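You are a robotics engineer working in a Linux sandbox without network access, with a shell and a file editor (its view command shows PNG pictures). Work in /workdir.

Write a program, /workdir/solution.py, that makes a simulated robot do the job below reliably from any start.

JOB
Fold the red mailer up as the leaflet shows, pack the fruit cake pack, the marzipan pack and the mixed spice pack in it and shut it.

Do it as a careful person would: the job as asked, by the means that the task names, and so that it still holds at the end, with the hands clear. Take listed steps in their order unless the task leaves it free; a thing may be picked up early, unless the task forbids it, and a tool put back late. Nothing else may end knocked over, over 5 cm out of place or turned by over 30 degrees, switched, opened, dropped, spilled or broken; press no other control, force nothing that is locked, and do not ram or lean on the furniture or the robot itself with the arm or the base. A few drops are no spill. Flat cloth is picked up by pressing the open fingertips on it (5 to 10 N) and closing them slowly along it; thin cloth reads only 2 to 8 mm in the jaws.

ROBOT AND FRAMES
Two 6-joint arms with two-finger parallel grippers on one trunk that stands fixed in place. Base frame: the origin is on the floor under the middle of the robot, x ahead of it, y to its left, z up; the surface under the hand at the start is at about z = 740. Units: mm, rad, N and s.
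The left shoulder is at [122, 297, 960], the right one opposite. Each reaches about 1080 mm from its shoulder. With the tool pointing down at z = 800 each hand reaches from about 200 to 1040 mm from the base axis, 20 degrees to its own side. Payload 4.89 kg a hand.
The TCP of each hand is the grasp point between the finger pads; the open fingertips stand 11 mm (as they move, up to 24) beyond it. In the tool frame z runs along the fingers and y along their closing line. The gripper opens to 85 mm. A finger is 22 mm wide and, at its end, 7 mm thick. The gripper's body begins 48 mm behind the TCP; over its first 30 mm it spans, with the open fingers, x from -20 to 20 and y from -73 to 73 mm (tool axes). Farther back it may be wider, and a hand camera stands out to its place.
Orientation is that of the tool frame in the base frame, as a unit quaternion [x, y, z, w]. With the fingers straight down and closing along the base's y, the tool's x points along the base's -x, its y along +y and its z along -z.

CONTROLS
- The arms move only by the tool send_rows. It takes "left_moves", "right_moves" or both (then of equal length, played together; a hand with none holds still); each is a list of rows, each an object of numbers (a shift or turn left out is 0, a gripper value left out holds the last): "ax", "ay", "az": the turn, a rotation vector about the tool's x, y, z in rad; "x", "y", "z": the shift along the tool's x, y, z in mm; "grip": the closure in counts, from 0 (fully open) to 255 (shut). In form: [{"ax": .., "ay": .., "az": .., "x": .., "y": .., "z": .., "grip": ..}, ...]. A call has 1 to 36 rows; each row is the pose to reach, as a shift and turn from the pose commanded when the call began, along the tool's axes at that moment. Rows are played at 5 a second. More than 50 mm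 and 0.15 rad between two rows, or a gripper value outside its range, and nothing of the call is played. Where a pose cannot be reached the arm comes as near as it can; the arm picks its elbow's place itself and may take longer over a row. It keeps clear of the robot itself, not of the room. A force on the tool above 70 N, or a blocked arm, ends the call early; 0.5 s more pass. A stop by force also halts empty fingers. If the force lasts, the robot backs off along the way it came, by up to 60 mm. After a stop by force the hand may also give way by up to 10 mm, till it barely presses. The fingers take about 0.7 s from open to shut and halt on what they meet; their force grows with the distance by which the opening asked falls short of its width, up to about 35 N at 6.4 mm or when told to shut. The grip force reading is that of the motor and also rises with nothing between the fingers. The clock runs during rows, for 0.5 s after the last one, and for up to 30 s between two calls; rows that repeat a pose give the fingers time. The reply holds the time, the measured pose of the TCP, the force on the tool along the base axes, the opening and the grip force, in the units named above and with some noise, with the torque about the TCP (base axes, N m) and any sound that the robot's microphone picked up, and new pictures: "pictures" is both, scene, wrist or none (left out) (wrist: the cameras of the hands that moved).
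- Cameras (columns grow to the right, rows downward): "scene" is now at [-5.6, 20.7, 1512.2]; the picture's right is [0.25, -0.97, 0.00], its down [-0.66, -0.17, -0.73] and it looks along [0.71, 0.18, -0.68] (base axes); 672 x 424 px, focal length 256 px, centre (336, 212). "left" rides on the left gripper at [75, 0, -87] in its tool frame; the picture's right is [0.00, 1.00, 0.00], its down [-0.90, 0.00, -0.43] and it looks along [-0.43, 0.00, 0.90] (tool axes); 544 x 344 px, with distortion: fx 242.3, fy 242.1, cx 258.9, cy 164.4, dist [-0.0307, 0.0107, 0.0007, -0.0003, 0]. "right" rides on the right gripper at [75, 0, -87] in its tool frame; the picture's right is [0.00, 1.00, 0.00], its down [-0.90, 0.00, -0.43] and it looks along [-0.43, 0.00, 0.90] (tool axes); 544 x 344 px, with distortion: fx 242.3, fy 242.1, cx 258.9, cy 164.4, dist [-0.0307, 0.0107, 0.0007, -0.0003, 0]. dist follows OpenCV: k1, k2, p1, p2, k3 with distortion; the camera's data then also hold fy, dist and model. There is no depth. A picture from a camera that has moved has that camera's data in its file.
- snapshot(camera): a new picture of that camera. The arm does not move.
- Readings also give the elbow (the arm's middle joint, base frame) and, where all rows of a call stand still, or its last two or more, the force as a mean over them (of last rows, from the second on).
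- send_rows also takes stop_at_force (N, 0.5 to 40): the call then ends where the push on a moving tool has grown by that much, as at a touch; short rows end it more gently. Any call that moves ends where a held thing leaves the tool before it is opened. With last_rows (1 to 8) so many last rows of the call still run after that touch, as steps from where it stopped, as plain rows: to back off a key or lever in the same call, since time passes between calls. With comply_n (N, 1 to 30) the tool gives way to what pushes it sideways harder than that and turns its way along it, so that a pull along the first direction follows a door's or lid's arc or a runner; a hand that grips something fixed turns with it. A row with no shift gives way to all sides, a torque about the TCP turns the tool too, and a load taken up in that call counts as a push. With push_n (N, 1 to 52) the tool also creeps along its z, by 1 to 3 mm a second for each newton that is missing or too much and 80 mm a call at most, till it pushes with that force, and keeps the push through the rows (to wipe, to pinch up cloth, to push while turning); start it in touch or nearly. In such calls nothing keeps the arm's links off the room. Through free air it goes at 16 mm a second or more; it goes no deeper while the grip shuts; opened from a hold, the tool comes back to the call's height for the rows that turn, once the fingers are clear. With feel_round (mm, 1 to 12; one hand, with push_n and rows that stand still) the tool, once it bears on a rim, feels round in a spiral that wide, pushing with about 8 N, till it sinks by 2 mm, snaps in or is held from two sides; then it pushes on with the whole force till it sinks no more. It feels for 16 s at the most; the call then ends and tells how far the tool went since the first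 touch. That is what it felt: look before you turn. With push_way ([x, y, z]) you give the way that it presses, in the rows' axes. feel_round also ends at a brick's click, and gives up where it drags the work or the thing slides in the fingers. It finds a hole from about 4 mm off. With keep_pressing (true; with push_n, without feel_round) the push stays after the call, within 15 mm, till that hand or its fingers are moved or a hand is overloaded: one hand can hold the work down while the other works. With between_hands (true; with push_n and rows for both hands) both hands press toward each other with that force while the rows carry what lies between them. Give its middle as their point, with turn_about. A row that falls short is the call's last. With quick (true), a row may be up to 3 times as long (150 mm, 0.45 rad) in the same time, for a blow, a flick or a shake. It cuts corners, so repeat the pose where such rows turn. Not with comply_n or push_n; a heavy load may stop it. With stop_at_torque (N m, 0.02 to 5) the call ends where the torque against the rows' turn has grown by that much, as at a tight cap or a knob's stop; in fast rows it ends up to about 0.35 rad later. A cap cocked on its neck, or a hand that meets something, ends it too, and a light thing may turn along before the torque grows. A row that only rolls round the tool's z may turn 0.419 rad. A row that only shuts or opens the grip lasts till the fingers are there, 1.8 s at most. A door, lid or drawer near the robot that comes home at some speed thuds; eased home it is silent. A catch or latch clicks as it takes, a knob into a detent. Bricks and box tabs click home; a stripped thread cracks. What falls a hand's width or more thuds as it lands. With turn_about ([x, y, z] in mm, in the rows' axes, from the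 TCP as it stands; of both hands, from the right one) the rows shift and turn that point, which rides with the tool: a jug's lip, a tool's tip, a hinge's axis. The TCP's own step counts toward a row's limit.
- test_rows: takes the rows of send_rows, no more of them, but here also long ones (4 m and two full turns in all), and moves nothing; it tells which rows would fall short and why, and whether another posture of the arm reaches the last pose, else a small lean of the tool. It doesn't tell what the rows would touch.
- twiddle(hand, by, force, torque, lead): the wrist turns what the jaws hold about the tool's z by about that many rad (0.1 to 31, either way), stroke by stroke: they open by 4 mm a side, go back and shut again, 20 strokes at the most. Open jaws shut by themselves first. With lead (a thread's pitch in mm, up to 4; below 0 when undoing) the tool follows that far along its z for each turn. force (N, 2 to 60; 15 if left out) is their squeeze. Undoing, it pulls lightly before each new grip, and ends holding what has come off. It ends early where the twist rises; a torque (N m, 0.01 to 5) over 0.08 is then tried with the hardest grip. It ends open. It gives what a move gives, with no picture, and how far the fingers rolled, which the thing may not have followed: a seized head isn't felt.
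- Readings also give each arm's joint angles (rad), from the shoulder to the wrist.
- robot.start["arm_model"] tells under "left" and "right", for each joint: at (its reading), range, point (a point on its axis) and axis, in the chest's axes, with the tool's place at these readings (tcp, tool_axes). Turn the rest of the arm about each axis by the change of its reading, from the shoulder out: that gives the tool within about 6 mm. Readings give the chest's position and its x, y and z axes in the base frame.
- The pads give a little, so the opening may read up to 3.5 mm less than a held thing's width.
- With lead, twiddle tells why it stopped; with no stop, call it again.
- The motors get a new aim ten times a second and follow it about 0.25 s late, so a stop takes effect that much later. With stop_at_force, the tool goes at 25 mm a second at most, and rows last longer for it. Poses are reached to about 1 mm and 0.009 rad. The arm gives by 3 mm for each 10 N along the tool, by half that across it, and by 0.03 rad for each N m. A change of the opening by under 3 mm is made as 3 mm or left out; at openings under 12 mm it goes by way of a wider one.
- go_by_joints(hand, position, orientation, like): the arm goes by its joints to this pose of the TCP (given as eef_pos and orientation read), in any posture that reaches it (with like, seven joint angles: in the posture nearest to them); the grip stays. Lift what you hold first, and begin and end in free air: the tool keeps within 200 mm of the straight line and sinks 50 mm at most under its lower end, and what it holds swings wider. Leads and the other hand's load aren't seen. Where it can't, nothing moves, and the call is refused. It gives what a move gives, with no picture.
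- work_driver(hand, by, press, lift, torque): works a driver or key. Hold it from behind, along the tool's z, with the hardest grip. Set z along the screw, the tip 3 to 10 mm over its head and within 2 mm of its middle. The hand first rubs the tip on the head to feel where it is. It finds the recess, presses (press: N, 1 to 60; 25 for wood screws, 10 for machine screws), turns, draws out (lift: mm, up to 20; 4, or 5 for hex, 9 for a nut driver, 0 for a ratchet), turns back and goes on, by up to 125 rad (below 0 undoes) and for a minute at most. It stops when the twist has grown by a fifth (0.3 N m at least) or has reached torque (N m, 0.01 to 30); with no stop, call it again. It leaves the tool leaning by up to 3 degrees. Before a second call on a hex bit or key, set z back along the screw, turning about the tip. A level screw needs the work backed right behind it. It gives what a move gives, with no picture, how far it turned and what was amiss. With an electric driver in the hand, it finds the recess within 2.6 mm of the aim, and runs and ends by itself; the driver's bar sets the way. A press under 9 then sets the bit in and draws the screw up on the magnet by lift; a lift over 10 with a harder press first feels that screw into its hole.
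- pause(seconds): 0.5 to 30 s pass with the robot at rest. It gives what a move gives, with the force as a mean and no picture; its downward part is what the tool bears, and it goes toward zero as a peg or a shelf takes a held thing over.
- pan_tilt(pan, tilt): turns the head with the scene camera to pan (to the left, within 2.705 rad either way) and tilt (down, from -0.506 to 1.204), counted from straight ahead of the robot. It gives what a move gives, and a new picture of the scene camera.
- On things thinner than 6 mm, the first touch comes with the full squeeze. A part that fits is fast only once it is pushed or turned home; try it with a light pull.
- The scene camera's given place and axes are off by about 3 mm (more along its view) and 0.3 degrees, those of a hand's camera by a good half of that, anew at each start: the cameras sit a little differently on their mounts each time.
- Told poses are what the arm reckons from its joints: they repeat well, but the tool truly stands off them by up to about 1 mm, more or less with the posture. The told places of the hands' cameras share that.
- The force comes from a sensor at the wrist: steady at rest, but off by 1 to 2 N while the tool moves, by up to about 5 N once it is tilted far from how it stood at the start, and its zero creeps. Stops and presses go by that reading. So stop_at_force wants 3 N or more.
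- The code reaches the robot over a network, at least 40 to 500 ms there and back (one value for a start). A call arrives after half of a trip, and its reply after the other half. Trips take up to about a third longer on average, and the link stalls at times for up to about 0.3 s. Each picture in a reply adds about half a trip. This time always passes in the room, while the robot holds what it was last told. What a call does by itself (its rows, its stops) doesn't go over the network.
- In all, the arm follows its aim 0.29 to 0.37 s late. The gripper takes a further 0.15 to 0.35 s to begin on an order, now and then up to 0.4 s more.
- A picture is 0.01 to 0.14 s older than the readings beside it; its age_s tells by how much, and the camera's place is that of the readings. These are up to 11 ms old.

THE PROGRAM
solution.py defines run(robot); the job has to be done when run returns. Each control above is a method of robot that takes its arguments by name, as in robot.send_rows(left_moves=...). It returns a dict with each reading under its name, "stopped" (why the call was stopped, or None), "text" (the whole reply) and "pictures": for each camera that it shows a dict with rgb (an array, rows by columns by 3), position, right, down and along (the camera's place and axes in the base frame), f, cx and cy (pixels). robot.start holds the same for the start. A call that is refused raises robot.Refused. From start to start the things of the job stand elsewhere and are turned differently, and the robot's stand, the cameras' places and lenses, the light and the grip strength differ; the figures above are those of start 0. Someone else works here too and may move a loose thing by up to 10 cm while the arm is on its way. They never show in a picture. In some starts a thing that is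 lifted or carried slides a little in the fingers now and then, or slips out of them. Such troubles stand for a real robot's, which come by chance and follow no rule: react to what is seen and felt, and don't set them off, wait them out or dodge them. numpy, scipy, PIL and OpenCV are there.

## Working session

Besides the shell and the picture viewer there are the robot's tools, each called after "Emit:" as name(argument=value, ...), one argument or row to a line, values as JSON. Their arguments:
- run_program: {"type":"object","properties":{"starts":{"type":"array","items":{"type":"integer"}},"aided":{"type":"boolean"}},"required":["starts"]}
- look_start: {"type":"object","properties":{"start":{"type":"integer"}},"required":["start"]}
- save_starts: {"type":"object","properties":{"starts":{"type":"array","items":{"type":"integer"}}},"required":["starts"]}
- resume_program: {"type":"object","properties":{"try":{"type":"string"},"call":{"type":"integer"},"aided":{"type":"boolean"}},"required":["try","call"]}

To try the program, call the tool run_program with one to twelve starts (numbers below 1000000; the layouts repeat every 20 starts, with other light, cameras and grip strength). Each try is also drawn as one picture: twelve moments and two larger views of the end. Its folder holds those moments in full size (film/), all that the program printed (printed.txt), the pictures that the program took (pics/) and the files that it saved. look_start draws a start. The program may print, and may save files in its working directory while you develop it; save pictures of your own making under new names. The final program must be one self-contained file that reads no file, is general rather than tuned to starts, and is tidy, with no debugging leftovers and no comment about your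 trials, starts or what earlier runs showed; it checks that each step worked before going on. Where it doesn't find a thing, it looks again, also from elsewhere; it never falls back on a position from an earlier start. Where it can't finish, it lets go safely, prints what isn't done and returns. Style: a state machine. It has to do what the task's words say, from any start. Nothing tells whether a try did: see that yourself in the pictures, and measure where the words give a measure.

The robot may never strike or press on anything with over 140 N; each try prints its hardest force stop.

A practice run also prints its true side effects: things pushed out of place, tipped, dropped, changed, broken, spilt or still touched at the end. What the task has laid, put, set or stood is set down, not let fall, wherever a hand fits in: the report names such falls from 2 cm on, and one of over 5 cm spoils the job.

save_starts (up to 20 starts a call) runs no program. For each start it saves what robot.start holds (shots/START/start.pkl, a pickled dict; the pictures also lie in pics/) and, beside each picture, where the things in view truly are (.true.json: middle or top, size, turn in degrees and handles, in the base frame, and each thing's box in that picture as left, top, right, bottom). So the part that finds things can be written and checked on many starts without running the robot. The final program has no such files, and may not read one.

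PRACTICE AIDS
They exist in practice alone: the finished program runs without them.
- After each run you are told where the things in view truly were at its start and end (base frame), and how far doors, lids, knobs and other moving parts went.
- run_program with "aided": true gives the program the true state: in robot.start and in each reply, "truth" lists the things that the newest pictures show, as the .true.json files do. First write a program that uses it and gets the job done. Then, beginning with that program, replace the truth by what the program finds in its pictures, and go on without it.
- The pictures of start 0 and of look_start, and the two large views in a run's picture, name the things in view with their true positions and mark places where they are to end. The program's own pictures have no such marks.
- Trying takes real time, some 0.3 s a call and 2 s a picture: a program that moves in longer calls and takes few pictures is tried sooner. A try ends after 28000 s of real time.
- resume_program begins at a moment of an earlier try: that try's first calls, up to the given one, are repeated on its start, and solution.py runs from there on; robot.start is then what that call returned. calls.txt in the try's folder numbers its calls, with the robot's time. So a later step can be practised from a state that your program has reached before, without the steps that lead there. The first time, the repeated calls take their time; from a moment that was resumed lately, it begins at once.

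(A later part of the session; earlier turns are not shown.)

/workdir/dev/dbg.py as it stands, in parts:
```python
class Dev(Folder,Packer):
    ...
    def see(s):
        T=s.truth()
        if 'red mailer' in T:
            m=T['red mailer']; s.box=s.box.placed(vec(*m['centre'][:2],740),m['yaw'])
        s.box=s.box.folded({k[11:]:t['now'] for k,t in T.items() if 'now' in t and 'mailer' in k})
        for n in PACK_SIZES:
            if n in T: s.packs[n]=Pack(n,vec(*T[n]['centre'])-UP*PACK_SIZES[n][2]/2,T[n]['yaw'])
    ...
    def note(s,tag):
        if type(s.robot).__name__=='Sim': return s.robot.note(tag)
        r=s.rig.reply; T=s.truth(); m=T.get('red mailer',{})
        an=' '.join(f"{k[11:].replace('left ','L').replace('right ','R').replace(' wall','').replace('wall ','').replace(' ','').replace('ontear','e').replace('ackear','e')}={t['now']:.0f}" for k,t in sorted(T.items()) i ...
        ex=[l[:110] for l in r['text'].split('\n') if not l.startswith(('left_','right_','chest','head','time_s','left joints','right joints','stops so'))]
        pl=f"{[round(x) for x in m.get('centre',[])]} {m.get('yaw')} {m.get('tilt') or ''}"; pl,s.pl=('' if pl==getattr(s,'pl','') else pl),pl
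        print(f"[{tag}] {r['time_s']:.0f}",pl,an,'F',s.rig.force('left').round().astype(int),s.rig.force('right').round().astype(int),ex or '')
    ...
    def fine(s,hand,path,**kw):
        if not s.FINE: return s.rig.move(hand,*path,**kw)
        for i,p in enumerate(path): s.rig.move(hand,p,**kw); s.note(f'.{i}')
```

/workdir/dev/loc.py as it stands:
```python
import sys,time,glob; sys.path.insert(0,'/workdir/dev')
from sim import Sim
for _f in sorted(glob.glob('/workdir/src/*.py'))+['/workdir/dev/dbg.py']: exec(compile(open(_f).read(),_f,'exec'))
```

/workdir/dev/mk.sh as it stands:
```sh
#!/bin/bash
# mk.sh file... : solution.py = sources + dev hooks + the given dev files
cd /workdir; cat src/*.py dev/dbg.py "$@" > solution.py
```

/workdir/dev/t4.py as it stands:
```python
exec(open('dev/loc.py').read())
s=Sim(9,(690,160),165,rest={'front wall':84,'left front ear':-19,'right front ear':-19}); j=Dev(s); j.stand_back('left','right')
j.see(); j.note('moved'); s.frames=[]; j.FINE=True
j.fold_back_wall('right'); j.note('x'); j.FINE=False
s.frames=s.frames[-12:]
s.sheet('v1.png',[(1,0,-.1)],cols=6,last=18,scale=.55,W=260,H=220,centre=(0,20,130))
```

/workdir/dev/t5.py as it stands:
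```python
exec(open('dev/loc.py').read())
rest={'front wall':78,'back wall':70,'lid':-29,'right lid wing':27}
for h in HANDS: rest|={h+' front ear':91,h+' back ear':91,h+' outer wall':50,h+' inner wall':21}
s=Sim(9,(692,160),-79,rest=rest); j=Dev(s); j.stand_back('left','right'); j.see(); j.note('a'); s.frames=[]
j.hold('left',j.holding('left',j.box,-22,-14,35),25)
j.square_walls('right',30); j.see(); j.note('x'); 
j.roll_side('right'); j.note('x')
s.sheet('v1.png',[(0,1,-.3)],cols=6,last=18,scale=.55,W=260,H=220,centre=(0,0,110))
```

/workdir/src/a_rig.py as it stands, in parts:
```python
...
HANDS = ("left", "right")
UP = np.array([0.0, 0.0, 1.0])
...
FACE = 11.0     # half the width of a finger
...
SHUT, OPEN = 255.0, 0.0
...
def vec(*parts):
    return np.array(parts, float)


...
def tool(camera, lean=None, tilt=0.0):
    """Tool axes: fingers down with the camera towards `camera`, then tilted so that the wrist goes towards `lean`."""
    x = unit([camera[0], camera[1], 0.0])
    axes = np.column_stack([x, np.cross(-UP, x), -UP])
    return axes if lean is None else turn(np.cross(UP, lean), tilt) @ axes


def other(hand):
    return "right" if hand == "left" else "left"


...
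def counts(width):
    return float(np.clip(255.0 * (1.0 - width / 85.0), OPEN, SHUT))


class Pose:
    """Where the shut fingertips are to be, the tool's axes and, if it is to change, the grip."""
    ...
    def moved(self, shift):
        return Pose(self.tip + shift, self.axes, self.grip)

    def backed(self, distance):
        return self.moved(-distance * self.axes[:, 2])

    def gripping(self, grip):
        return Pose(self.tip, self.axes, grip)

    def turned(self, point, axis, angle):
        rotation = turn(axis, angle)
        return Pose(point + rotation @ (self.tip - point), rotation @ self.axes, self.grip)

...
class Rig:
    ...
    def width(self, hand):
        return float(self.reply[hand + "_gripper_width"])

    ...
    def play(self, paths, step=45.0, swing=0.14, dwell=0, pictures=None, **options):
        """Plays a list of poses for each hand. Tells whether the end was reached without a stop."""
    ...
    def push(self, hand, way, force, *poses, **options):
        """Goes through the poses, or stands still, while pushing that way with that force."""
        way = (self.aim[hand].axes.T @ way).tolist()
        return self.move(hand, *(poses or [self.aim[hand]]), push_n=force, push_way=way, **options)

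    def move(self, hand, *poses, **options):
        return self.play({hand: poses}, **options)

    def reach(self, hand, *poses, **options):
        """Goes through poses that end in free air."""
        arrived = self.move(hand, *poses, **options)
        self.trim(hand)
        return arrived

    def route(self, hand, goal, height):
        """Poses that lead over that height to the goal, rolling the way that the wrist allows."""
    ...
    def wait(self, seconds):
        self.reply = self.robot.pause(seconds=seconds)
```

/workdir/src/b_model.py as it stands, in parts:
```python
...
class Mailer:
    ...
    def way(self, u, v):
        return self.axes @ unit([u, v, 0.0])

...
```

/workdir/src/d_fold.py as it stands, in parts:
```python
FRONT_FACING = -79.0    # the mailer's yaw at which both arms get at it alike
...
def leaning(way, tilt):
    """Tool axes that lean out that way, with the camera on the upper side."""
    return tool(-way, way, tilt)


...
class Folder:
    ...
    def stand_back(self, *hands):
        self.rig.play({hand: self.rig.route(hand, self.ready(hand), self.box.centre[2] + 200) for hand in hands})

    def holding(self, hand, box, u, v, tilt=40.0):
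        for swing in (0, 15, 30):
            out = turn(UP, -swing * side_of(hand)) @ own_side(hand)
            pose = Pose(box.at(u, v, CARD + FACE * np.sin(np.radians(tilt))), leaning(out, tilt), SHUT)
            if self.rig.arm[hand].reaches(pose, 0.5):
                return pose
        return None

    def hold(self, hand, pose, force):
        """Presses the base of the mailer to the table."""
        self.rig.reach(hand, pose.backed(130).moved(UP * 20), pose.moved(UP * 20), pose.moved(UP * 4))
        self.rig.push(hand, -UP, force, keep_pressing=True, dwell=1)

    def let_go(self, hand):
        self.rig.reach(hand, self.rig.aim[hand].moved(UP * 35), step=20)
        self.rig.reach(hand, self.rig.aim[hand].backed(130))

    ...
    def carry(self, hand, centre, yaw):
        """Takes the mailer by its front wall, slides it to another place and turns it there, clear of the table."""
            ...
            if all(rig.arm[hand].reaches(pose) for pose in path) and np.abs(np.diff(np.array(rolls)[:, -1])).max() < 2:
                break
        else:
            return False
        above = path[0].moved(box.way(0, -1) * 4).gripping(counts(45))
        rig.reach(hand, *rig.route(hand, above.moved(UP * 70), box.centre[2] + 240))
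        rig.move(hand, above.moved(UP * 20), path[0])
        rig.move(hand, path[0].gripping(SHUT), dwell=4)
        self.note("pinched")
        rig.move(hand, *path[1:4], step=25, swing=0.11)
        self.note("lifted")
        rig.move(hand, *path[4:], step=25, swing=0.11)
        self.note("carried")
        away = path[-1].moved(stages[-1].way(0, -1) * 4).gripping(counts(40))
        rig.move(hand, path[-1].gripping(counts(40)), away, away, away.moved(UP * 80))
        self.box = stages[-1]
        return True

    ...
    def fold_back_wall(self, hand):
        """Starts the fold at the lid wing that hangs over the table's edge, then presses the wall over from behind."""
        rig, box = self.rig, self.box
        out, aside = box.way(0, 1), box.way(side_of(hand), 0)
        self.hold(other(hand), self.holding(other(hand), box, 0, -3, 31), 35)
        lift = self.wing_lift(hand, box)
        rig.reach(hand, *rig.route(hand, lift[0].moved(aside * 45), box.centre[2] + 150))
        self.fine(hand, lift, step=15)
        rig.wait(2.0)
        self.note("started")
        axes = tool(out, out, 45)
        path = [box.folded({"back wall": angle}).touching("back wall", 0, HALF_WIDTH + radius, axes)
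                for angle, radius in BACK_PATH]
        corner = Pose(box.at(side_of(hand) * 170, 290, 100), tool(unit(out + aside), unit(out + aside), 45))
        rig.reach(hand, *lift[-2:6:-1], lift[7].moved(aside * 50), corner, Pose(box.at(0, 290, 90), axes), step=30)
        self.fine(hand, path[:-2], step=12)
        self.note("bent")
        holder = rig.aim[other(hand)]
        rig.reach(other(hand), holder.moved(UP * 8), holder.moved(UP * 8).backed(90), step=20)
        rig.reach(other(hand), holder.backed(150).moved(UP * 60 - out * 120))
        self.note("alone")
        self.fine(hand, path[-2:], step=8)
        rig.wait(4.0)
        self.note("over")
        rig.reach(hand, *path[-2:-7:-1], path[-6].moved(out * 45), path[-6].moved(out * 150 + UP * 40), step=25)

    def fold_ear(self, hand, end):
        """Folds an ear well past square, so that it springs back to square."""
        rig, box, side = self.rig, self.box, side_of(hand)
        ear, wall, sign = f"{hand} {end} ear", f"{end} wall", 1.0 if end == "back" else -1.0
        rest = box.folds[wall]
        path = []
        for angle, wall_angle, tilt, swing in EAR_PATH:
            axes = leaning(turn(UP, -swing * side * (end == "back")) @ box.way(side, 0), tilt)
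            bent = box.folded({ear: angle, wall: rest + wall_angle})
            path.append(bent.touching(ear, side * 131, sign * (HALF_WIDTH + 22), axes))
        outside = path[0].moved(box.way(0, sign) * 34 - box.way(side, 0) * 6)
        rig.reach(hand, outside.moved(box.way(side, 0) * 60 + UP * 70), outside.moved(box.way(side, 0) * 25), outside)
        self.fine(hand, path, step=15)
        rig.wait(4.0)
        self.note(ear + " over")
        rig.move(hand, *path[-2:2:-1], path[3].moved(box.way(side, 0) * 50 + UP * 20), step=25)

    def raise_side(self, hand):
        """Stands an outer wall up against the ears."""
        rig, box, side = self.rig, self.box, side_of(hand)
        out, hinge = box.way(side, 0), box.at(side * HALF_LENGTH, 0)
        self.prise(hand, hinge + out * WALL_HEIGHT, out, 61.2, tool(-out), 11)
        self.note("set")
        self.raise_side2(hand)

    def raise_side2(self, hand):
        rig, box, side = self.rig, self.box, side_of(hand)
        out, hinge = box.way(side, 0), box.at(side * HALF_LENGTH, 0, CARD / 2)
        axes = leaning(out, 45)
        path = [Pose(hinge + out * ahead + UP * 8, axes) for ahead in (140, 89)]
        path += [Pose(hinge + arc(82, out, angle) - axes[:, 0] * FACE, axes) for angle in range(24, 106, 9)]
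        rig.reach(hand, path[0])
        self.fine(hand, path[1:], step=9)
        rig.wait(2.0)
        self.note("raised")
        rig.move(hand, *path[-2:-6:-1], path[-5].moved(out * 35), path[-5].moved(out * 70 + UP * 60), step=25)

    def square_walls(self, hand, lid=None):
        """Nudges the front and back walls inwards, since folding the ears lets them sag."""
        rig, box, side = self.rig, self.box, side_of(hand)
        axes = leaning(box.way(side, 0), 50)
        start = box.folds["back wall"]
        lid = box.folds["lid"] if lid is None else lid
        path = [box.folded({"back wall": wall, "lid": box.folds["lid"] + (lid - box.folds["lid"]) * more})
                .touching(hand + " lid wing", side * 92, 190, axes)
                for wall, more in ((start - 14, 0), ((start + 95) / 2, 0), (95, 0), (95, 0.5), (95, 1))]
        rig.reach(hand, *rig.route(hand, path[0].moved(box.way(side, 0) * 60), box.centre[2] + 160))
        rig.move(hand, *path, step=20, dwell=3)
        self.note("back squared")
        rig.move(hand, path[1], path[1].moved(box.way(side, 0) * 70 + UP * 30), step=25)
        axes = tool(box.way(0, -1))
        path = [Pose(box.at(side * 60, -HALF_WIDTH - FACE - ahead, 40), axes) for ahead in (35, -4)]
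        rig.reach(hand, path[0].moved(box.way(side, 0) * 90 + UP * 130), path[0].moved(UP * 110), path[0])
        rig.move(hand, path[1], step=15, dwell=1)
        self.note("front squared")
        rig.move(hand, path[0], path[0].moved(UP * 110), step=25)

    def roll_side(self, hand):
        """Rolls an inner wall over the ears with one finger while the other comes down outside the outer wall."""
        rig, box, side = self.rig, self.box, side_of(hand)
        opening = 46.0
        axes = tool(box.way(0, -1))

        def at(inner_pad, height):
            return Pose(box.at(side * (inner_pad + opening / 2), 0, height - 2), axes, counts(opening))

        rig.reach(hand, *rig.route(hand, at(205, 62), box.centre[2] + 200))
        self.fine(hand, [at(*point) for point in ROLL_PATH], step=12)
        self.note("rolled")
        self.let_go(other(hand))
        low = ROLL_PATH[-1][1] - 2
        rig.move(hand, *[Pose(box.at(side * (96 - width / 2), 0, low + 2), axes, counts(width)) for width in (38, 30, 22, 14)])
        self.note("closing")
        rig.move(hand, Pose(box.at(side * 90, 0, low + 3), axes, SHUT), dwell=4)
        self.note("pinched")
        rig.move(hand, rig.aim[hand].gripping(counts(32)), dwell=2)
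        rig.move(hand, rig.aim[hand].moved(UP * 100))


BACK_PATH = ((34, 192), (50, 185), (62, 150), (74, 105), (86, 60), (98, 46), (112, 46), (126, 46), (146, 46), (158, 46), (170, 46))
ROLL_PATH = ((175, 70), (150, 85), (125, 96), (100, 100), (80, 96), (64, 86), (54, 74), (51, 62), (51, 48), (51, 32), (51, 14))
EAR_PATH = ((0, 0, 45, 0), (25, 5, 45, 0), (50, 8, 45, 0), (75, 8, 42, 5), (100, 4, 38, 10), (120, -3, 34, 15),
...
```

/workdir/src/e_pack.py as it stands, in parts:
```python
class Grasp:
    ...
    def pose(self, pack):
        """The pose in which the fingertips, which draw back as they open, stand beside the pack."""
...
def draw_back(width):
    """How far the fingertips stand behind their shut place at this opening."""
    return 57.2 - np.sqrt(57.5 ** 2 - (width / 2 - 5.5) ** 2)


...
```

```bash
cd /workdir
python - <<'E'
p='/workdir/src/d_fold.py'; s=open(p).read()
a=s.index('        self.fine(hand, path[:-2], step=12)'); b=s.index('    def fold_ear')
s=s[:a]+'''        self.fine(hand, path, step=12)
        rig.wait(4.0)
        self.note("over")
        rig.reach(hand, *path[-2:-7:-1], path[-6].moved(out * 45), path[-6].moved(out * 150 + UP * 40), step=25)
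        self.let_go(other(hand))

'''+s[b:]
s=s.replace("(146, 46), (158, 46), (170, 46))","(142, 46), (157, 46), (172, 46))")
s=s.replace("self.holding(other(hand), box, 0, -3, 31), 35)","self.holding(other(hand), box, 0, -25, 42), 35, out * 28)")
s=s.replace('''    def hold(self, hand, pose, force):
        """Presses the base of the mailer to the table."""
        self.rig.reach(hand, pose.backed(130).moved(UP * 20), pose.moved(UP * 20), pose.moved(UP * 4))''','''    def hold(self, hand, pose, force, entry=0.0):
        """Presses the base of the mailer to the table."""
        over = pose.moved(entry + UP * 20)
        self.rig.reach(hand, over.backed(130), over, over.moved(-UP * 14), pose.moved(UP * 4))''')
a=s.index('        opening = 46.0'); b=s.index('BACK_PATH = ')
s=s[:a]+'''        axes = tool(box.way(0, -1))

        def at(inner_pad, height, opening):
            return Pose(box.at(side * (inner_pad + opening / 2), 0, height - draw_back(opening)), axes, counts(opening))

        rig.reach(hand, *rig.route(hand, at(205, 62, 48), box.centre[2] + 200))
        self.fine(hand, [at(*point, 48) for point in ROLL_PATH], step=12)
        self.note("rolled")
        self.fine(hand, [at(pad, height, 97 - pad) for pad, height in TUCK_PATH], step=4)
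        self.note("closing")
        rig.move(hand, Pose(box.at(side * 90, 0, TUCK_PATH[-1][1]), axes, SHUT), dwell=4)
        self.note(f"pinched {rig.width(hand)}")
        rig.move(hand, rig.aim[hand].gripping(counts(rig.width(hand) + 24)), dwell=2)
        rig.move(hand, rig.aim[hand].moved(UP * 100))


'''+s[b:]
s=s.replace("(54, 74), (51, 62), (51, 48), (51, 32), (51, 14))","(54, 74), (49, 64))\nTUCK_PATH = ((50, 54), (53, 45), (58, 37), (64, 30), (71, 25), (78, 21))")
open(p,'w').write(s)
E
python dev/t4.py | tail -7 | cut -c1-300; sed -i 's/j.box,-22,-14,35/j.box,-22,-3,35/; s/square_walls(.right.,30); j.see(); j.note(.x.);/square_walls("right"); j.see(); j.note("x"); j.FINE=True/; s/.front wall.:78,.back wall.:70/"front wall":86,"back wall":84/' dev/t5.py; python dev/t5.py | cut -c1-300;  grep -n " 32[0-9]\.[0-9] s" runs/029_start9/calls.txt
```

```text
[.6] t=43.0 [694.4, 169.7, 741.3] 167.6 tilt0 front=60 back=100 Rfrontear=-16 Rlidwing=14 Lfrontear=-8 | r_pad>backwall:2 l_pad>base:8 l_palm>frontwall:2 | Fmax 31 elbow 1.60  
[.7] t=43.9 [694.4, 169.8, 741.2] 167.6 tilt0 front=60 back=114 Rfrontear=-16 Rlidwing=14 Lfrontear=-8 | r_pad>backwall:2 l_pad>base:8 l_palm>frontwall:2 | Fmax 31 elbow 1.56  
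[.8] t=44.8 [694.4, 169.9, 741.2] 167.6 tilt0 front=60 back=125 lid=-16 tuckflap=-2 Rfrontear=-16 Rlidwing=14 Lfrontear=-8 | r_pad>backwall:6 l_pad>base:8 l_palm>frontwall:2 l_cam>tuckflap:2 | Fmax 33 elbow 1.53  
[.9] t=45.5 [694.4, 170.0, 741.2] 167.6 tilt0 front=60 back=135 lid=-29 tuckflap=-2 Rfrontear=-16 Rlidwing=14 Lfrontear=-8 | r_pad>backwall:7 l_pad>base:8 l_palm>frontwall:2 l_cam>tuckflap:2 | Fmax 30 elbow 1.51  
[.10] t=46.2 [694.4, 170.1, 741.2] 167.6 tilt0 front=60 back=143 lid=-40 tuckflap=-3 Rfrontear=-16 Rbackear=-4 Rlidwing=14 Lfrontear=-8 Lbackear=-4 | r_pad>backwall:13 l_pad>base:7 l_palm>frontwall:2 l_cam>tuckflap:2 | Fmax 29 elbow 1.50  
[over] t=50.2 [694.5, 170.6, 741.2] 167.6 tilt0 front=60 back=143 lid=-40 tuckflap=-3 Rfrontear=-16 Rbackear=-4 Rlidwing=14 Lfrontear=-8 Lbackear=-4 | l_pad>base:7 l_palm>frontwall:2 l_cam>tuckflap:2 r_pad>backwall:13 | Fmax 30 elbow 9.00  
[x] t=55.1 [696.5, 182.2, 741.6] 166.5 tilt0 front=84 back=81 lid=-17 Rfrontear=-19 Rlidwing=14 Lfrontear=-19 | r_pad>backwall:13 l_pad>base:11 l_palm>frontwall:2 l_cam>tuckflap:2 | Fmax 32 elbow 1.51  
[a] t=3.7 [692.0, 160.0, 741.6] -79.0 tilt0 front=86 back=81 lid=-30 Rfrontear=91 Rbackear=91 Router=49 Rinner=21 Rlidwing=27 Lfrontear=91 Lbackear=91 Louter=49 Linner=21 |  | Fmax 0 elbow 1.26  
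[back squared] t=12.3 [692.3, 161.4, 741.2] -78.4 tilt0 front=86 back=92 lid=-26 Rfrontear=91 Rbackear=91 Router=49 Rinner=21 Rlidwing=28 Lfrontear=91 Lbackear=91 Louter=49 Linner=21 | l_pad>base:9 r_heel>Rlidwing:0 r_back>Rlidwing:2 | Fmax 38 elbow 0.62  
[front squared] t=19.4 [694.4, 161.6, 741.2] -76.8 tilt0 front=91 back=81 lid=-30 Rfrontear=91 Rbackear=91 Router=49 Rinner=21 Rlidwing=27 Lfrontear=91 Lbackear=91 Louter=49 Linner=21 | r_back>Rlidwing:2 l_pad>base:11 r_heel>Rlidwing:1 r_pad>frontwall:2 | Fmax 34 elbow 0.86  
[x] t=21.3 [694.4, 161.6, 741.2] -76.7 tilt0 front=86 back=81 lid=-30 Rfrontear=91 Rbackear=91 Router=49 Rinner=21 Rlidwing=27 Lfrontear=91 Lbackear=91 Louter=49 Linner=21 | r_pad>frontwall:0 l_pad>base:8 | Fmax 31 elbow 1.28  
[.0] t=25.1 [694.6, 161.7, 741.2] -76.4 tilt0 front=86 back=81 lid=-30 Rfrontear=91 Rbackear=91 Router=49 Rinner=21 Rlidwing=27 Lfrontear=91 Lbackear=91 Louter=49 Linner=21 | l_pad>base:7 | Fmax 29 elbow 1.05  
[.1] t=26.2 [694.8, 161.7, 741.3] -76.4 tilt0 front=86 back=81 lid=-30 Rfrontear=91 Rbackear=91 Router=57 Rinner=23 Rlidwing=27 Lfrontear=91 Lbackear=91 Louter=49 Linner=21 | l_pad>base:8 r_back>Rinnerwall:0 | Fmax 31 elbow 1.13  
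[.2] t=27.3 [695.0, 161.9, 741.2] -76.4 tilt0 front=86 back=81 lid=-30 Rfrontear=91 Rbackear=91 Router=68 Rtop=3 Rinner=25 Rlidwing=27 Lfrontear=91 Lbackear=91 Louter=49 Linner=21 | r_back>Rinnerwall:1 l_pad>base:7 | Fmax 26 elbow 1.08  
[.3] t=28.4 [695.2, 162.2, 741.2] -76.4 tilt0 front=86 back=81 lid=-30 Rfrontear=91 Rbackear=91 Router=78 Rtop=6 Rinner=29 Rlidwing=27 Lfrontear=91 Lbackear=91 Louter=49 Linner=21 | r_back>Rinnerwall:1 l_pad>base:7 | Fmax 28 elbow 1.03  
[.4] t=29.3 [695.5, 162.5, 741.0] -76.4 tilt0 front=86 back=81 lid=-30 Rfrontear=91 Rbackear=91 Router=88 Rtop=6 Rinner=30 Rlidwing=27 Lfrontear=91 Lbackear=91 Louter=49 Linner=21 | r_back>Rinnerwall:2 l_pad>base:7 r_pad>Rinnerwall:2 | Fmax 28 elbow 1.00  
[.5] t=30.2 [696.2, 164.1, 741.1] -76.3 tilt0 front=86 back=81 lid=-30 Rfrontear=93 Rbackear=93 Router=91 Rtop=14 Rinner=43 Rlidwing=27 Lfrontear=91 Lbackear=91 Louter=49 Linner=21 | r_pad>Rinnerwall:3 l_pad>base:5 | Fmax 21 elbow 0.98  
[.6] t=31.1 [697.0, 167.0, 741.2] -75.9 tilt0 front=86 back=81 lid=-30 Rfrontear=91 Rbackear=91 Router=90 Rtop=21 Rinner=56 Rlidwing=27 Lfrontear=91 Lbackear=91 Louter=50 Linner=21 | r_pad>Rinnerwall:4 l_pad>base:6 | Fmax 25 elbow 0.96  
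[.7] t=31.8 [697.4, 169.8, 741.2] -75.2 tilt0 front=86 back=81 lid=-30 Rfrontear=91 Rbackear=91 Router=90 Rtop=23 Rinner=68 Rlidwing=27 Lfrontear=91 Lbackear=91 Louter=49 Linner=21 | r_pad>Rinnerwall:4 l_pad>base:5 | Fmax 20 elbow 0.96  
[rolled] t=31.8 [697.4, 169.8, 741.2] -75.2 tilt0 front=86 back=81 lid=-30 Rfrontear=91 Rbackear=91 Router=90 Rtop=23 Rinner=68 Rlidwing=27 Lfrontear=91 Lbackear=91 Louter=49 Linner=21 | l_pad>base:5 r_pad>Rinnerwall:2 | Fmax 20 elbow 9.00  
[.0] t=32.9 [696.7, 172.8, 741.2] -74.7 tilt0 front=86 back=81 lid=-30 Rfrontear=91 Rbackear=91 Router=86 Rtop=22 Rinner=89 Rlidwing=27 Lfrontear=91 Lbackear=91 Louter=50 Linner=21 | r_pad>Rinnerwall:4 l_pad>base:7 | Fmax 28 elbow 0.96  
[.1] t=34.0 [697.0, 174.1, 741.2] -74.4 tilt0 front=86 back=84 lid=-30 Rfrontear=91 Rbackear=88 Router=80 Rtop=21 Rinner=106 Rlidwing=27 Lfrontear=91 Lbackear=91 Louter=49 Linner=21 | r_pad>Rinnerwall:4 l_pad>base:8 | Fmax 32 elbow 0.97  
[.2] t=34.9 [700.3, 167.2, 740.6] -75.2 tilt0 front=86 back=84 lid=-30 Rfrontear=91 Rbackear=89 Router=84 Rtop=19 Rinner=114 Rlidwing=27 Lfrontear=91 Lbackear=91 Louter=49 Linner=21 | r_pad>Rinnerwall:8 l_pad>base:9 r_pad>Routerwall:1 r_pad>Rwalltop:0 | Fmax 34 elbow 0.98  
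[.3] t=35.8 [701.2, 163.3, 741.2] -75.8 tilt0 front=86 back=83 lid=-30 Rfrontear=91 Rbackear=89 Router=88 Rtop=20 Rinner=123 Rlidwing=27 Lfrontear=91 Lbackear=91 Louter=49 Linner=21 | r_pad>Rinnerwall:4 l_pad>base:11 r_pad>Routerwall:4 r_pad>Rwalltop:1 | Fmax 42 elbow 0.99  
[.4] t=36.7 [701.2, 161.1, 741.2] -76.4 tilt0 front=86 back=82 lid=-30 Rfrontear=91 Rbackear=89 Router=90 Rtop=20 Rinner=131 Rlidwing=27 Lfrontear=91 Lbackear=91 Louter=48 Linner=21 | r_pad>Routerwall:8 r_pad>Rinnerwall:3 l_pad>base:10 r_pad>Rwalltop:0 | Fmax 29 elbow 1.00  
[.5] t=37.6 [701.1, 160.6, 741.2] -76.7 tilt0 front=86 back=82 lid=-30 Rfrontear=90 Rbackear=90 Router=91 Rtop=23 Rinner=139 Rlidwing=27 Lfrontear=91 Lbackear=91 Louter=48 Linner=21 | r_pad>Routerwall:6 r_pad>Rwalltop:0 r_pad>Rinnerwall:4 l_pad>base:9 | Fmax 29 elbow 1.01  
[closing] t=37.6 [701.1, 160.6, 741.2] -76.7 tilt0 front=86 back=82 lid=-30 Rfrontear=90 Rbackear=90 Router=91 Rtop=23 Rinner=139 Rlidwing=27 Lfrontear=91 Lbackear=91 Louter=48 Linner=21 | l_pad>base:5 r_pad>Routerwall:1 r_pad>Rinnerwall:2 | Fmax 21 elbow 9.00  
[pinched 8.0] t=39.1 [700.2, 163.2, 741.3] -77.0 tilt0 front=86 back=83 lid=-30 Rfrontear=90 Rbackear=90 Router=90 Rtop=90 Rinner=90 Rlidwing=27 Lfrontear=91 Lbackear=91 Louter=49 Linner=21 | r_pad>Routerwall:32 r_pad>Rinnerwall:33 l_pad>base:13 | Fmax 38 elbow 1.02  {'right': 37.78000000000021}
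[x] t=41.3 [700.7, 163.3, 740.9] -76.7 tilt0 front=86 back=83 lid=-30 Rfrontear=90 Rbackear=90 Router=90 Rtop=90 Rinner=90 Rlidwing=27 Lfrontear=91 Lbackear=91 Louter=49 Linner=21 | r_pad>Routerwall:19 r_pad>Rinnerwall:19 l_pad>base:7 | Fmax 29 elbow 0.94  {'right': 37.78000000000021}
122:122 321.9 s send_rows
123:123 324.9 s send_rows
124:124 326.1 s send_rows
125:125 327.4 s send_rows
126:126 328.7 s send_rows
```

```bash
cd /workdir; cat > dev/e19.py <<'E'
def run(robot):
    j=Dev(robot); rig=j.rig
    rig.push('left',-UP,25,keep_pressing=True,dwell=1); j.see()
    j.FINE=True
    j.roll_side('right'); j.note('x'); j.let_go('left'); j.stand_back('left','right'); j.note('x')
    rig.play({h:[rig.aim[h]] for h in HANDS},pictures='both')
E
dev/mk.sh dev/e19.py
```

```text
(no output)
```

Emit:
resume_program(
  try="runs/029_start9",
  call=122,
  aided=true,
)

```text
start 9: the program ran to its end; ended at 358 s after 23 calls; force stops 0; side effects: none; picture: runs/030_start9/film.png
truly, at the start (base frame, mm): red mailer middle [774.0, 333.0, 741.0], turned 180.0 degrees; fruit cake pack middle [796.0, 608.0, 755.0], turned 11.0 degrees; red mailer inside top [774.0, 329.0, 743.0], turned 180.0 degrees; marzipan pack middle [631.0, 66.0, 749.0], turned 81.0 degrees; mixed spice pack middle [733.0, 4.0, 750.0], turned 159.0 degrees; red mailer right front ear middle [658.0, 420.0, 741.0], turned to -0.0 degrees (shut 90.0, open 0.0); red mailer right inner wall middle [587.0, 333.0, 741.0], turned to -0.0 degrees (shut 90.0, open 0.0); red mailer right wall top middle [619.0, 333.0, 741.0], turned to -0.0 degrees (shut 90.0, open 0.0); red mailer right lid wing middle [669.0, 157.0, 741.0], turned to 0.0 degrees (shut 90.0, open 0.0); red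 mailer right outer wall middle [651.0, 333.0, 741.0], turned to -0.0 degrees (shut 90.0, open 0.0); red mailer tuck flap middle [772.0, 75.0, 741.0], turned to -0.0 degrees (shut 90.0, open 0.0); red mailer lid middle [773.0, 158.0, 741.0], turned to -0.0 degrees (shut 90.0, open 0.0); red mailer right back ear middle [657.0, 246.0, 741.0], turned to 0.0 degrees (shut 90.0, open 0.0); red mailer front wall middle [774.0, 420.0, 741.0], turned to 0.0 degrees (shut 90.0, open 0.0)
truly, at the end (base frame, mm): red mailer middle [695.0, 161.0, 741.0], turned -77.0 degrees; fruit cake pack middle [796.0, 608.0, 755.0], turned 11.0 degrees; red mailer inside top [699.0, 162.0, 743.0], turned -77.0 degrees; marzipan pack middle [650.0, -189.0, 749.0], turned 0.0 degrees; mixed spice pack middle [650.0, -259.0, 750.0], turned -180.0 degrees; red mailer left inner wall middle [661.0, 302.0, 817.0], turned to 19.7 degrees (shut 90.0, open 0.0); red mailer right inner wall middle [721.0, 52.0, 814.0], turned to 65.3 degrees (shut 90.0, open 0.0); red mailer left lid wing middle [775.0, 286.0, 846.0], turned to 0.0 degrees (shut 90.0, open 0.0); red mailer right lid wing middle [815.0, 86.0, 851.0], turned to 25.7 degrees (shut 90.0, open 0.0); red mailer right wall top middle [725.0, 34.0, 790.0], turned to 16.2 degrees (shut 90.0, open 0.0); red mailer left wall top middle [664.0, 291.0, 788.0], turned to 2.6 degrees (shut 90.0, open 0.0); red mailer right outer wall middle [721.0, 53.0, 765.0], turned to 52.0 degrees (shut 90.0, open 0.0); red mailer left outer wall middle [669.0, 271.0, 763.0], turned to 48.6 degrees (shut 90.0, open 0.0); red mailer left back ear middle [715.0, 256.0, 775.0], turned to 93.8 degrees (shut 90.0, open 0.0); red mailer right back ear middle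 [757.0, 82.0, 775.0], turned to 87.1 degrees (shut 90.0, open 0.0); red mailer right front ear middle [682.0, 66.0, 771.0], turned to 91.5 degrees (shut 90.0, open 0.0)
truly, parts that move: red mailer right front ear turns from 90 (shut) to 0 (open) degrees: -0 at the start, -19.4 to 158.8 on the way, 91.5 at the end; red mailer right inner wall turns from 90 (shut) to 0 (open) degrees: -0 at the start, -0 to 113.2 on the way, 65.3 at the end; red mailer right wall top turns from 90 (shut) to 0 (open) degrees: -0 at the start, -0 to 35.6 on the way, 16.2 at the end; red mailer right lid wing turns from 90 (shut) to 0 (open) degrees: 0 at the start, 0 to 53.2 on the way, 25.7 at the end; red mailer right outer wall turns from 90 (shut) to 0 (open) degrees: -0 at the start, -0.1 to 97.1 on the way, 52 at the end; red mailer tuck flap turns from 90 (shut) to 0 (open) degrees: -0 at the start, -1.3 to -0 on the way, -1.1 at the end; red mailer lid turns from 90 (shut) to 0 (open) degrees: -0 at the start, -47.5 to 7.4 on the way, -16.6 at the end; red mailer right back ear turns from 90 (shut) to 0 (open) degrees: 0 at the start, -5.7 to 158.1 on the way, 87.1 at the end
[.0] 327 [696, 162, 741] -77.0  back=74 front=86 Lbe=94 Lfre=94 Linner=20 Louter=49 Ltop=3 Rbe=92 Rfre=92 Rinner=21 Router=51 F [ 1  4 26] [0 0 0] 
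[.1] 329  Router=60 F [ 1  4 25] [0 0 0] 
[.2] 330  Rlidwing=26 Router=72 Rtop=2 F [ 0  4 25] [0 0 0] 
[.3] 331  Rinner=24 Router=84 F [ 1  4 26] [0 0 1] 
[.4] 332  Rinner=30 Router=90 Rtop=6 F [ 1  4 26] [ 0 -1  0] 
[.5] 333  Rfre=96 Rinner=44 Rtop=13 F [ 0  4 26] [ 1 -1  2] 
[.6] 334  Rfre=98 Rinner=51 Rtop=23 F [ 0  4 25] [ 1 -1  3] 
[.7] 335  Rbe=94 Rinner=57 Rtop=32 F [ 0  4 25] [ 0 -1  3] 
[rolled] 335   F [ 0  4 25] [ 0 -1  3] 
[.0] 336  Rinner=69 Rtop=36 F [ 0  4 26] [ 0 -1  3] 
[.1] 338  Rfre=95 Rinner=84 Rtop=34 F [ 0  4 25] [0 1 3] 
[.2] 339  Rfre=92 Rinner=97 Rtop=32 F [ 0  4 25] [0 1 5] 
[.3] 341  Rbe=89 Rinner=106 Rtop=30 F [ 1  4 25] [-2  3 10] 
[.4] 342  Rinner=110 F [ 2  3 24] [-5  7 18] 
[.5] 344  back=76 Rinner=112 F [ 1  3 24] [-4 14 18] 
[closing] 344   F [ 1  3 24] [-4 14 18] 
[pinched 29.4] 346 [696, 161, 741] -77.0  Rtop=33 F [ 2  1 25] [-5 17 15] 
[x] 350  Rbe=87 Rinner=65 Rtop=16 F [ 1  1 25] [ 0  0 -1] 
[x] 357 [695, 161, 741] -77.0  Router=52 F [ 0  1 -1] [0 2 2]
```

```bash
cd /workdir; cat > dev/e18.py <<'E'
def run(robot):
    j=Dev(robot); rig=j.rig; W=vec(690,160,740)
    j.fold_back_wall('right'); j.see(); j.stand_back('right'); j.see(); j.note('back')
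    if j.box.folds['back wall']<80: return
    print(j.carry('left',W,FRONT_FACING)); j.see(); j.stand_back('left','right'); j.see(); j.note('moved')
    j.hold('left',j.holding('left',j.box,-22,-3),20)
    j.fold_ear('right','back'); j.see(); j.fold_ear('right','front'); j.let_go('left')
    j.hold('right',j.holding('right',j.box,22,-3,35),25); j.see()
    j.fold_ear('left','back'); j.fold_ear('left','front'); j.see(); j.note('ears')
    j.raise_side('left'); j.let_go('right'); j.see()
    j.hold('left',j.holding('left',j.box,-22,-3,35),25)
    j.raise_side('right'); j.note('x'); j.see()
    j.square_walls('right'); j.see(); j.note('x'); j.FINE=True
    j.roll_side('right'); j.note('x')
    rig.play({h:[rig.aim[h]] for h in HANDS},pictures='both')
E
sed -i 's/        self.note(ear + " over")\n//' src/d_fold.py; python - <<'E'
p='/workdir/src/d_fold.py'; s=open(p).read()
for n in ['        self.note(ear + " over")\n','        self.note("pinched")\n','        self.note("lifted")\n','        self.note("carried")\n','        self.note("raised")\n','        self.note("rolled")\n','        self.note("closing")\n']: s=s.replace(n,'')
s=s.replace('self.fine(hand, [at(*point, 48) for point in ROLL_PATH], step=12)','rig.move(hand, *[at(*point, 48) for point in ROLL_PATH], step=12)')
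open(p,'w').write(s)
E
dev/mk.sh dev/e18.py
```

```text
(no output)
```

Emit:
resume_program(
  try="runs/027_start9",
  call=45,
  aided=true,
)

```text
start 9: the program ran to its end; ended at 157 s after 13 calls; force stops 0; side effects: none; picture: runs/031_start9/film.png
truly, at the start (base frame, mm): red mailer middle [774.0, 333.0, 741.0], turned 180.0 degrees; fruit cake pack middle [796.0, 608.0, 755.0], turned 11.0 degrees; red mailer inside top [774.0, 329.0, 743.0], turned 180.0 degrees; marzipan pack middle [631.0, 66.0, 749.0], turned 81.0 degrees; mixed spice pack middle [733.0, 4.0, 750.0], turned 159.0 degrees; red mailer right front ear middle [658.0, 420.0, 741.0], turned to -0.0 degrees (shut 90.0, open 0.0); red mailer right inner wall middle [587.0, 333.0, 741.0], turned to -0.0 degrees (shut 90.0, open 0.0); red mailer right wall top middle [619.0, 333.0, 741.0], turned to -0.0 degrees (shut 90.0, open 0.0); red mailer right lid wing middle [669.0, 157.0, 741.0], turned to 0.0 degrees (shut 90.0, open 0.0); red mailer right outer wall middle [651.0, 333.0, 741.0], turned to -0.0 degrees (shut 90.0, open 0.0); red mailer tuck flap middle [772.0, 75.0, 741.0], turned to -0.0 degrees (shut 90.0, open 0.0); red mailer lid middle [773.0, 158.0, 741.0], turned to -0.0 degrees (shut 90.0, open 0.0); red mailer right back ear middle [657.0, 246.0, 741.0], turned to 0.0 degrees (shut 90.0, open 0.0); red mailer front wall middle [774.0, 420.0, 741.0], turned to 0.0 degrees (shut 90.0, open 0.0)
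truly, at the end (base frame, mm): red mailer middle [695.0, 170.0, 742.0], turned 167.0 degrees; fruit cake pack middle [796.0, 608.0, 755.0], turned 11.0 degrees; red mailer inside top [694.0, 166.0, 743.0], turned 167.0 degrees; marzipan pack middle [650.0, -189.0, 749.0], turned 0.0 degrees; mixed spice pack middle [650.0, -259.0, 750.0], turned -180.0 degrees; red mailer front wall middle [711.0, 238.0, 769.0], turned to 68.2 degrees (shut 90.0, open 0.0); red mailer right front ear middle [601.0, 271.0, 765.0], turned to -19.4 degrees (shut 90.0, open 0.0); red mailer right outer wall middle [576.0, 198.0, 742.0], turned to 0.1 degrees (shut 90.0, open 0.0); red mailer tuck flap middle [640.0, -69.0, 809.0], turned to -0.0 degrees (shut 90.0, open 0.0); red mailer left lid wing middle [758.0, -17.0, 782.0], turned to 0.0 degrees (shut 90.0, open 0.0); red mailer left front ear middle [824.0, 218.0, 765.0], turned to -14.7 degrees (shut 90.0, open 0.0); red mailer right wall top middle [544.0, 205.0, 742.0], turned to -0.0 degrees (shut 90.0, open 0.0); red mailer lid middle [658.0, 7.0, 782.0], turned to -1.8 degrees (shut 90.0, open 0.0); red mailer right inner wall middle [513.0, 212.0, 742.0], turned to -0.0 degrees (shut 90.0, open 0.0); red mailer back wall middle [676.0, 86.0, 752.0], turned to 21.6 degrees (shut 90.0, open 0.0); red mailer left outer wall middle [815.0, 143.0, 742.0], turned to -0.0 degrees (shut 90.0, open 0.0)
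truly, parts that move: red mailer right front ear turns from 90 (shut) to 0 (open) degrees: -0 at the start, -19.4 to -0 on the way, -19.4 at the end; red mailer right inner wall turns from 90 (shut) to 0 (open) degrees: -0 at the start, -0 to -0 on the way, -0 at the end; red mailer right wall top turns from 90 (shut) to 0 (open) degrees: -0 at the start, -0 to -0 on the way, -0 at the end; red mailer right lid wing turns from 90 (shut) to 0 (open) degrees: 0 at the start, 0 to 55.9 on the way, 21.6 at the end; red mailer right outer wall turns from 90 (shut) to 0 (open) degrees: -0 at the start, -0 to 0.1 on the way, 0.1 at the end; red mailer tuck flap turns from 90 (shut) to 0 (open) degrees: -0 at the start, -0 to -0 on the way, -0 at the end; red mailer lid turns from 90 (shut) to 0 (open) degrees: -0 at the start, -1.9 to 7.5 on the way, -1.8 at the end; red mailer right back ear turns from 90 (shut) to 0 (open) degrees: 0 at the start, 0 to 0.1 on the way, 0.1 at the end
[started] 127 [695, 170, 741] 167.0  back=23 front=61 Lfre=-9 Rfre=-19 Rlidwing=24 F [-8  0 36] [-1  1  1] 
[over] 145 [696, 170, 741] 167.0  back=15 Rlidwing=22 F [-6  0 36] [0 3 3] 
[back] 157 [695, 170, 742] 167.0  back=22 front=68 Lfre=-15 lid=-2 F [-1  1  0] [0 2 2]
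```

```bash
cd /workdir; python - <<'E'
p='/workdir/src/d_fold.py'; s=open(p).read()
a=s.index('    def hold(self'); b=s.index('    def let_go')
s=s[:a]+'''    def hold(self, hand, pose, force, steeper=0.0):
        """Presses the base of the mailer to the table, coming in more steeply and leaning over once it presses."""
        rig, edge, axis = self.rig, pose.tip - FACE * pose.axes[:, 0], pose.axes[:, 1]
        first = pose.turned(edge, axis, -steeper)
        rig.reach(hand, first.backed(130).moved(UP * 20), first.moved(UP * 20), first.moved(UP * 4))
        rig.push(hand, -UP, force, keep_pressing=not steeper, dwell=1)
        if steeper:
            now = rig.aim[hand]
            edge = now.tip - FACE * now.axes[:, 0]
            rig.push(hand, -UP, force, *[now.turned(edge, axis, angle) for angle in np.linspace(0, steeper, 9)[1:]],
                     keep_pressing=True, dwell=1)

'''+s[b:]
s=s.replace("-25, 42), 35, out * 28)","-25, 42), 35, 30)")
open(p,'w').write(s)
E
python - <<'E'
exec(open('/workdir/dev/loc.py').read())
ax=leaning(vec(1,0,0),42); p=Pose((0,0,0),ax); print(ax[:,2], p.turned(p.tip,ax[:,1],-30).axes[:,2])
E
python dev/t4.py | (head -2; tail -5) | cut -c1-300
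```

```text
[-0.66913061  0.         -0.74314483] [-0.20791169  0.         -0.9781476 ]
[moved] t=3.7 [690.0, 160.0, 741.5] 165.0 tilt0 front=84 Rfrontear=-19 Lfrontear=-19 |  | Fmax 0 elbow 1.27  
[.0] t=15.2 [690.7, 163.2, 741.2] 166.9 tilt0 front=59 Rfrontear=-17 Lfrontear=-7 | l_pad>base:12 l_coupler>frontwall:1 l_link>frontwall:4 l_palm>frontwall:2 | Fmax 34 elbow 1.28  
```

```bash
cd /workdir; python dev/t4.py > /tmp/o.txt; tail -4 /tmp/o.txt | cut -c1-300; dev/mk.sh dev/e18.py
```

```text
[.9] t=47.7 [691.4, 164.0, 741.2] 167.6 tilt0 front=58 back=139 lid=-31 tuckflap=-3 Rfrontear=-17 Rlidwing=15 Lfrontear=-7 | r_pad>backwall:10 l_pad>base:7 l_palm>frontwall:4 l_cam>tuckflap:2 | Fmax 30 elbow 1.51  
[.10] t=48.4 [691.4, 164.0, 741.1] 167.6 tilt0 front=58 back=152 lid=-48 tuckflap=-4 Rfrontear=-17 Rbackear=-10 Rlidwing=15 Lfrontear=-7 Lbackear=-10 | r_pad>backwall:13 l_pad>base:7 l_palm>frontwall:4 l_cam>tuckflap:2 | Fmax 30 elbow 1.50  
[over] t=52.4 [691.5, 164.3, 741.1] 167.6 tilt0 front=58 back=152 lid=-49 tuckflap=-3 Rfrontear=-17 Rbackear=-10 Rlidwing=15 Lfrontear=-7 Lbackear=-10 | l_pad>base:7 l_palm>frontwall:4 l_cam>tuckflap:2 r_pad>backwall:12 | Fmax 30 elbow 9.00  
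[x] t=57.3 [692.3, 178.1, 741.6] 164.8 tilt0 front=84 back=86 lid=-22 Rfrontear=-19 Rlidwing=14 Lfrontear=-19 | r_pad>backwall:12 l_pad>base:11 l_palm>frontwall:9 l_cam>tuckflap:1 l_link>frontwall:1 | Fmax 34 elbow 1.51  
```

Emit:
resume_program(
  try="runs/027_start9",
  call=45,
  aided=true,
)

```text
start 9: the program ran to its end; ended at 161 s after 14 calls; force stops 0; side effects: none; picture: runs/032_start9/film.png
truly, at the start (base frame, mm): red mailer middle [774.0, 333.0, 741.0], turned 180.0 degrees; fruit cake pack middle [796.0, 608.0, 755.0], turned 11.0 degrees; red mailer inside top [774.0, 329.0, 743.0], turned 180.0 degrees; marzipan pack middle [631.0, 66.0, 749.0], turned 81.0 degrees; mixed spice pack middle [733.0, 4.0, 750.0], turned 159.0 degrees; red mailer right front ear middle [658.0, 420.0, 741.0], turned to -0.0 degrees (shut 90.0, open 0.0); red mailer right inner wall middle [587.0, 333.0, 741.0], turned to -0.0 degrees (shut 90.0, open 0.0); red mailer right wall top middle [619.0, 333.0, 741.0], turned to -0.0 degrees (shut 90.0, open 0.0); red mailer right lid wing middle [669.0, 157.0, 741.0], turned to 0.0 degrees (shut 90.0, open 0.0); red mailer right outer wall middle [651.0, 333.0, 741.0], turned to -0.0 degrees (shut 90.0, open 0.0); red mailer tuck flap middle [772.0, 75.0, 741.0], turned to -0.0 degrees (shut 90.0, open 0.0); red mailer lid middle [773.0, 158.0, 741.0], turned to -0.0 degrees (shut 90.0, open 0.0); red mailer right back ear middle [657.0, 246.0, 741.0], turned to 0.0 degrees (shut 90.0, open 0.0); red mailer front wall middle [774.0, 420.0, 741.0], turned to 0.0 degrees (shut 90.0, open 0.0)
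truly, at the end (base frame, mm): red mailer middle [692.0, 161.0, 742.0], turned 166.0 degrees; fruit cake pack middle [796.0, 608.0, 755.0], turned 11.0 degrees; red mailer inside top [691.0, 158.0, 743.0], turned 166.0 degrees; marzipan pack middle [650.0, -189.0, 749.0], turned 0.0 degrees; mixed spice pack middle [650.0, -259.0, 750.0], turned -180.0 degrees; red mailer front wall middle [708.0, 229.0, 769.0], turned to 68.2 degrees (shut 90.0, open 0.0); red mailer right front ear middle [599.0, 264.0, 765.0], turned to -19.4 degrees (shut 90.0, open 0.0); red mailer tuck flap middle [632.0, -77.0, 809.0], turned to -0.0 degrees (shut 90.0, open 0.0); red mailer right outer wall middle [573.0, 191.0, 742.0], turned to 0.1 degrees (shut 90.0, open 0.0); red mailer left lid wing middle [751.0, -27.0, 782.0], turned to 0.0 degrees (shut 90.0, open 0.0); red mailer left front ear middle [822.0, 207.0, 765.0], turned to -14.6 degrees (shut 90.0, open 0.0); red mailer right wall top middle [541.0, 199.0, 742.0], turned to -0.0 degrees (shut 90.0, open 0.0); red mailer lid middle [651.0, -1.0, 781.0], turned to -1.6 degrees (shut 90.0, open 0.0); red mailer right inner wall middle [510.0, 207.0, 742.0], turned to -0.0 degrees (shut 90.0, open 0.0); red mailer back wall middle [671.0, 78.0, 752.0], turned to 21.2 degrees (shut 90.0, open 0.0); red mailer left outer wall middle [810.0, 132.0, 742.0], turned to 0.0 degrees (shut 90.0, open 0.0)
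truly, parts that move: red mailer right front ear turns from 90 (shut) to 0 (open) degrees: -0 at the start, -19.4 to -0 on the way, -19.4 at the end; red mailer right inner wall turns from 90 (shut) to 0 (open) degrees: -0 at the start, -0 to -0 on the way, -0 at the end; red mailer right wall top turns from 90 (shut) to 0 (open) degrees: -0 at the start, -0 to -0 on the way, -0 at the end; red mailer right lid wing turns from 90 (shut) to 0 (open) degrees: 0 at the start, 0 to 24.1 on the way, 21.2 at the end; red mailer right outer wall turns from 90 (shut) to 0 (open) degrees: -0 at the start, -0 to 0.1 on the way, 0.1 at the end; red mailer tuck flap turns from 90 (shut) to 0 (open) degrees: -0 at the start, -0 to -0 on the way, -0 at the end; red mailer lid turns from 90 (shut) to 0 (open) degrees: -0 at the start, -1.6 to -0 on the way, -1.6 at the end; red mailer right back ear turns from 90 (shut) to 0 (open) degrees: 0 at the start, 0 to 0.1 on the way, 0.1 at the end
[started] 130 [692, 161, 741] 166.0  back=24 front=55 Lfre=-7 Rfre=-19 Rlidwing=24 F [-7  2 38] [-1  1  1] 
[over] 148  back=17 Rlidwing=21 F [-4  2 37] [0 3 2] 
[back] 161 [692, 161, 742] 166.0  back=21 front=68 Lfre=-15 lid=-2 F [-1  2  0] [-1  2  2]
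```

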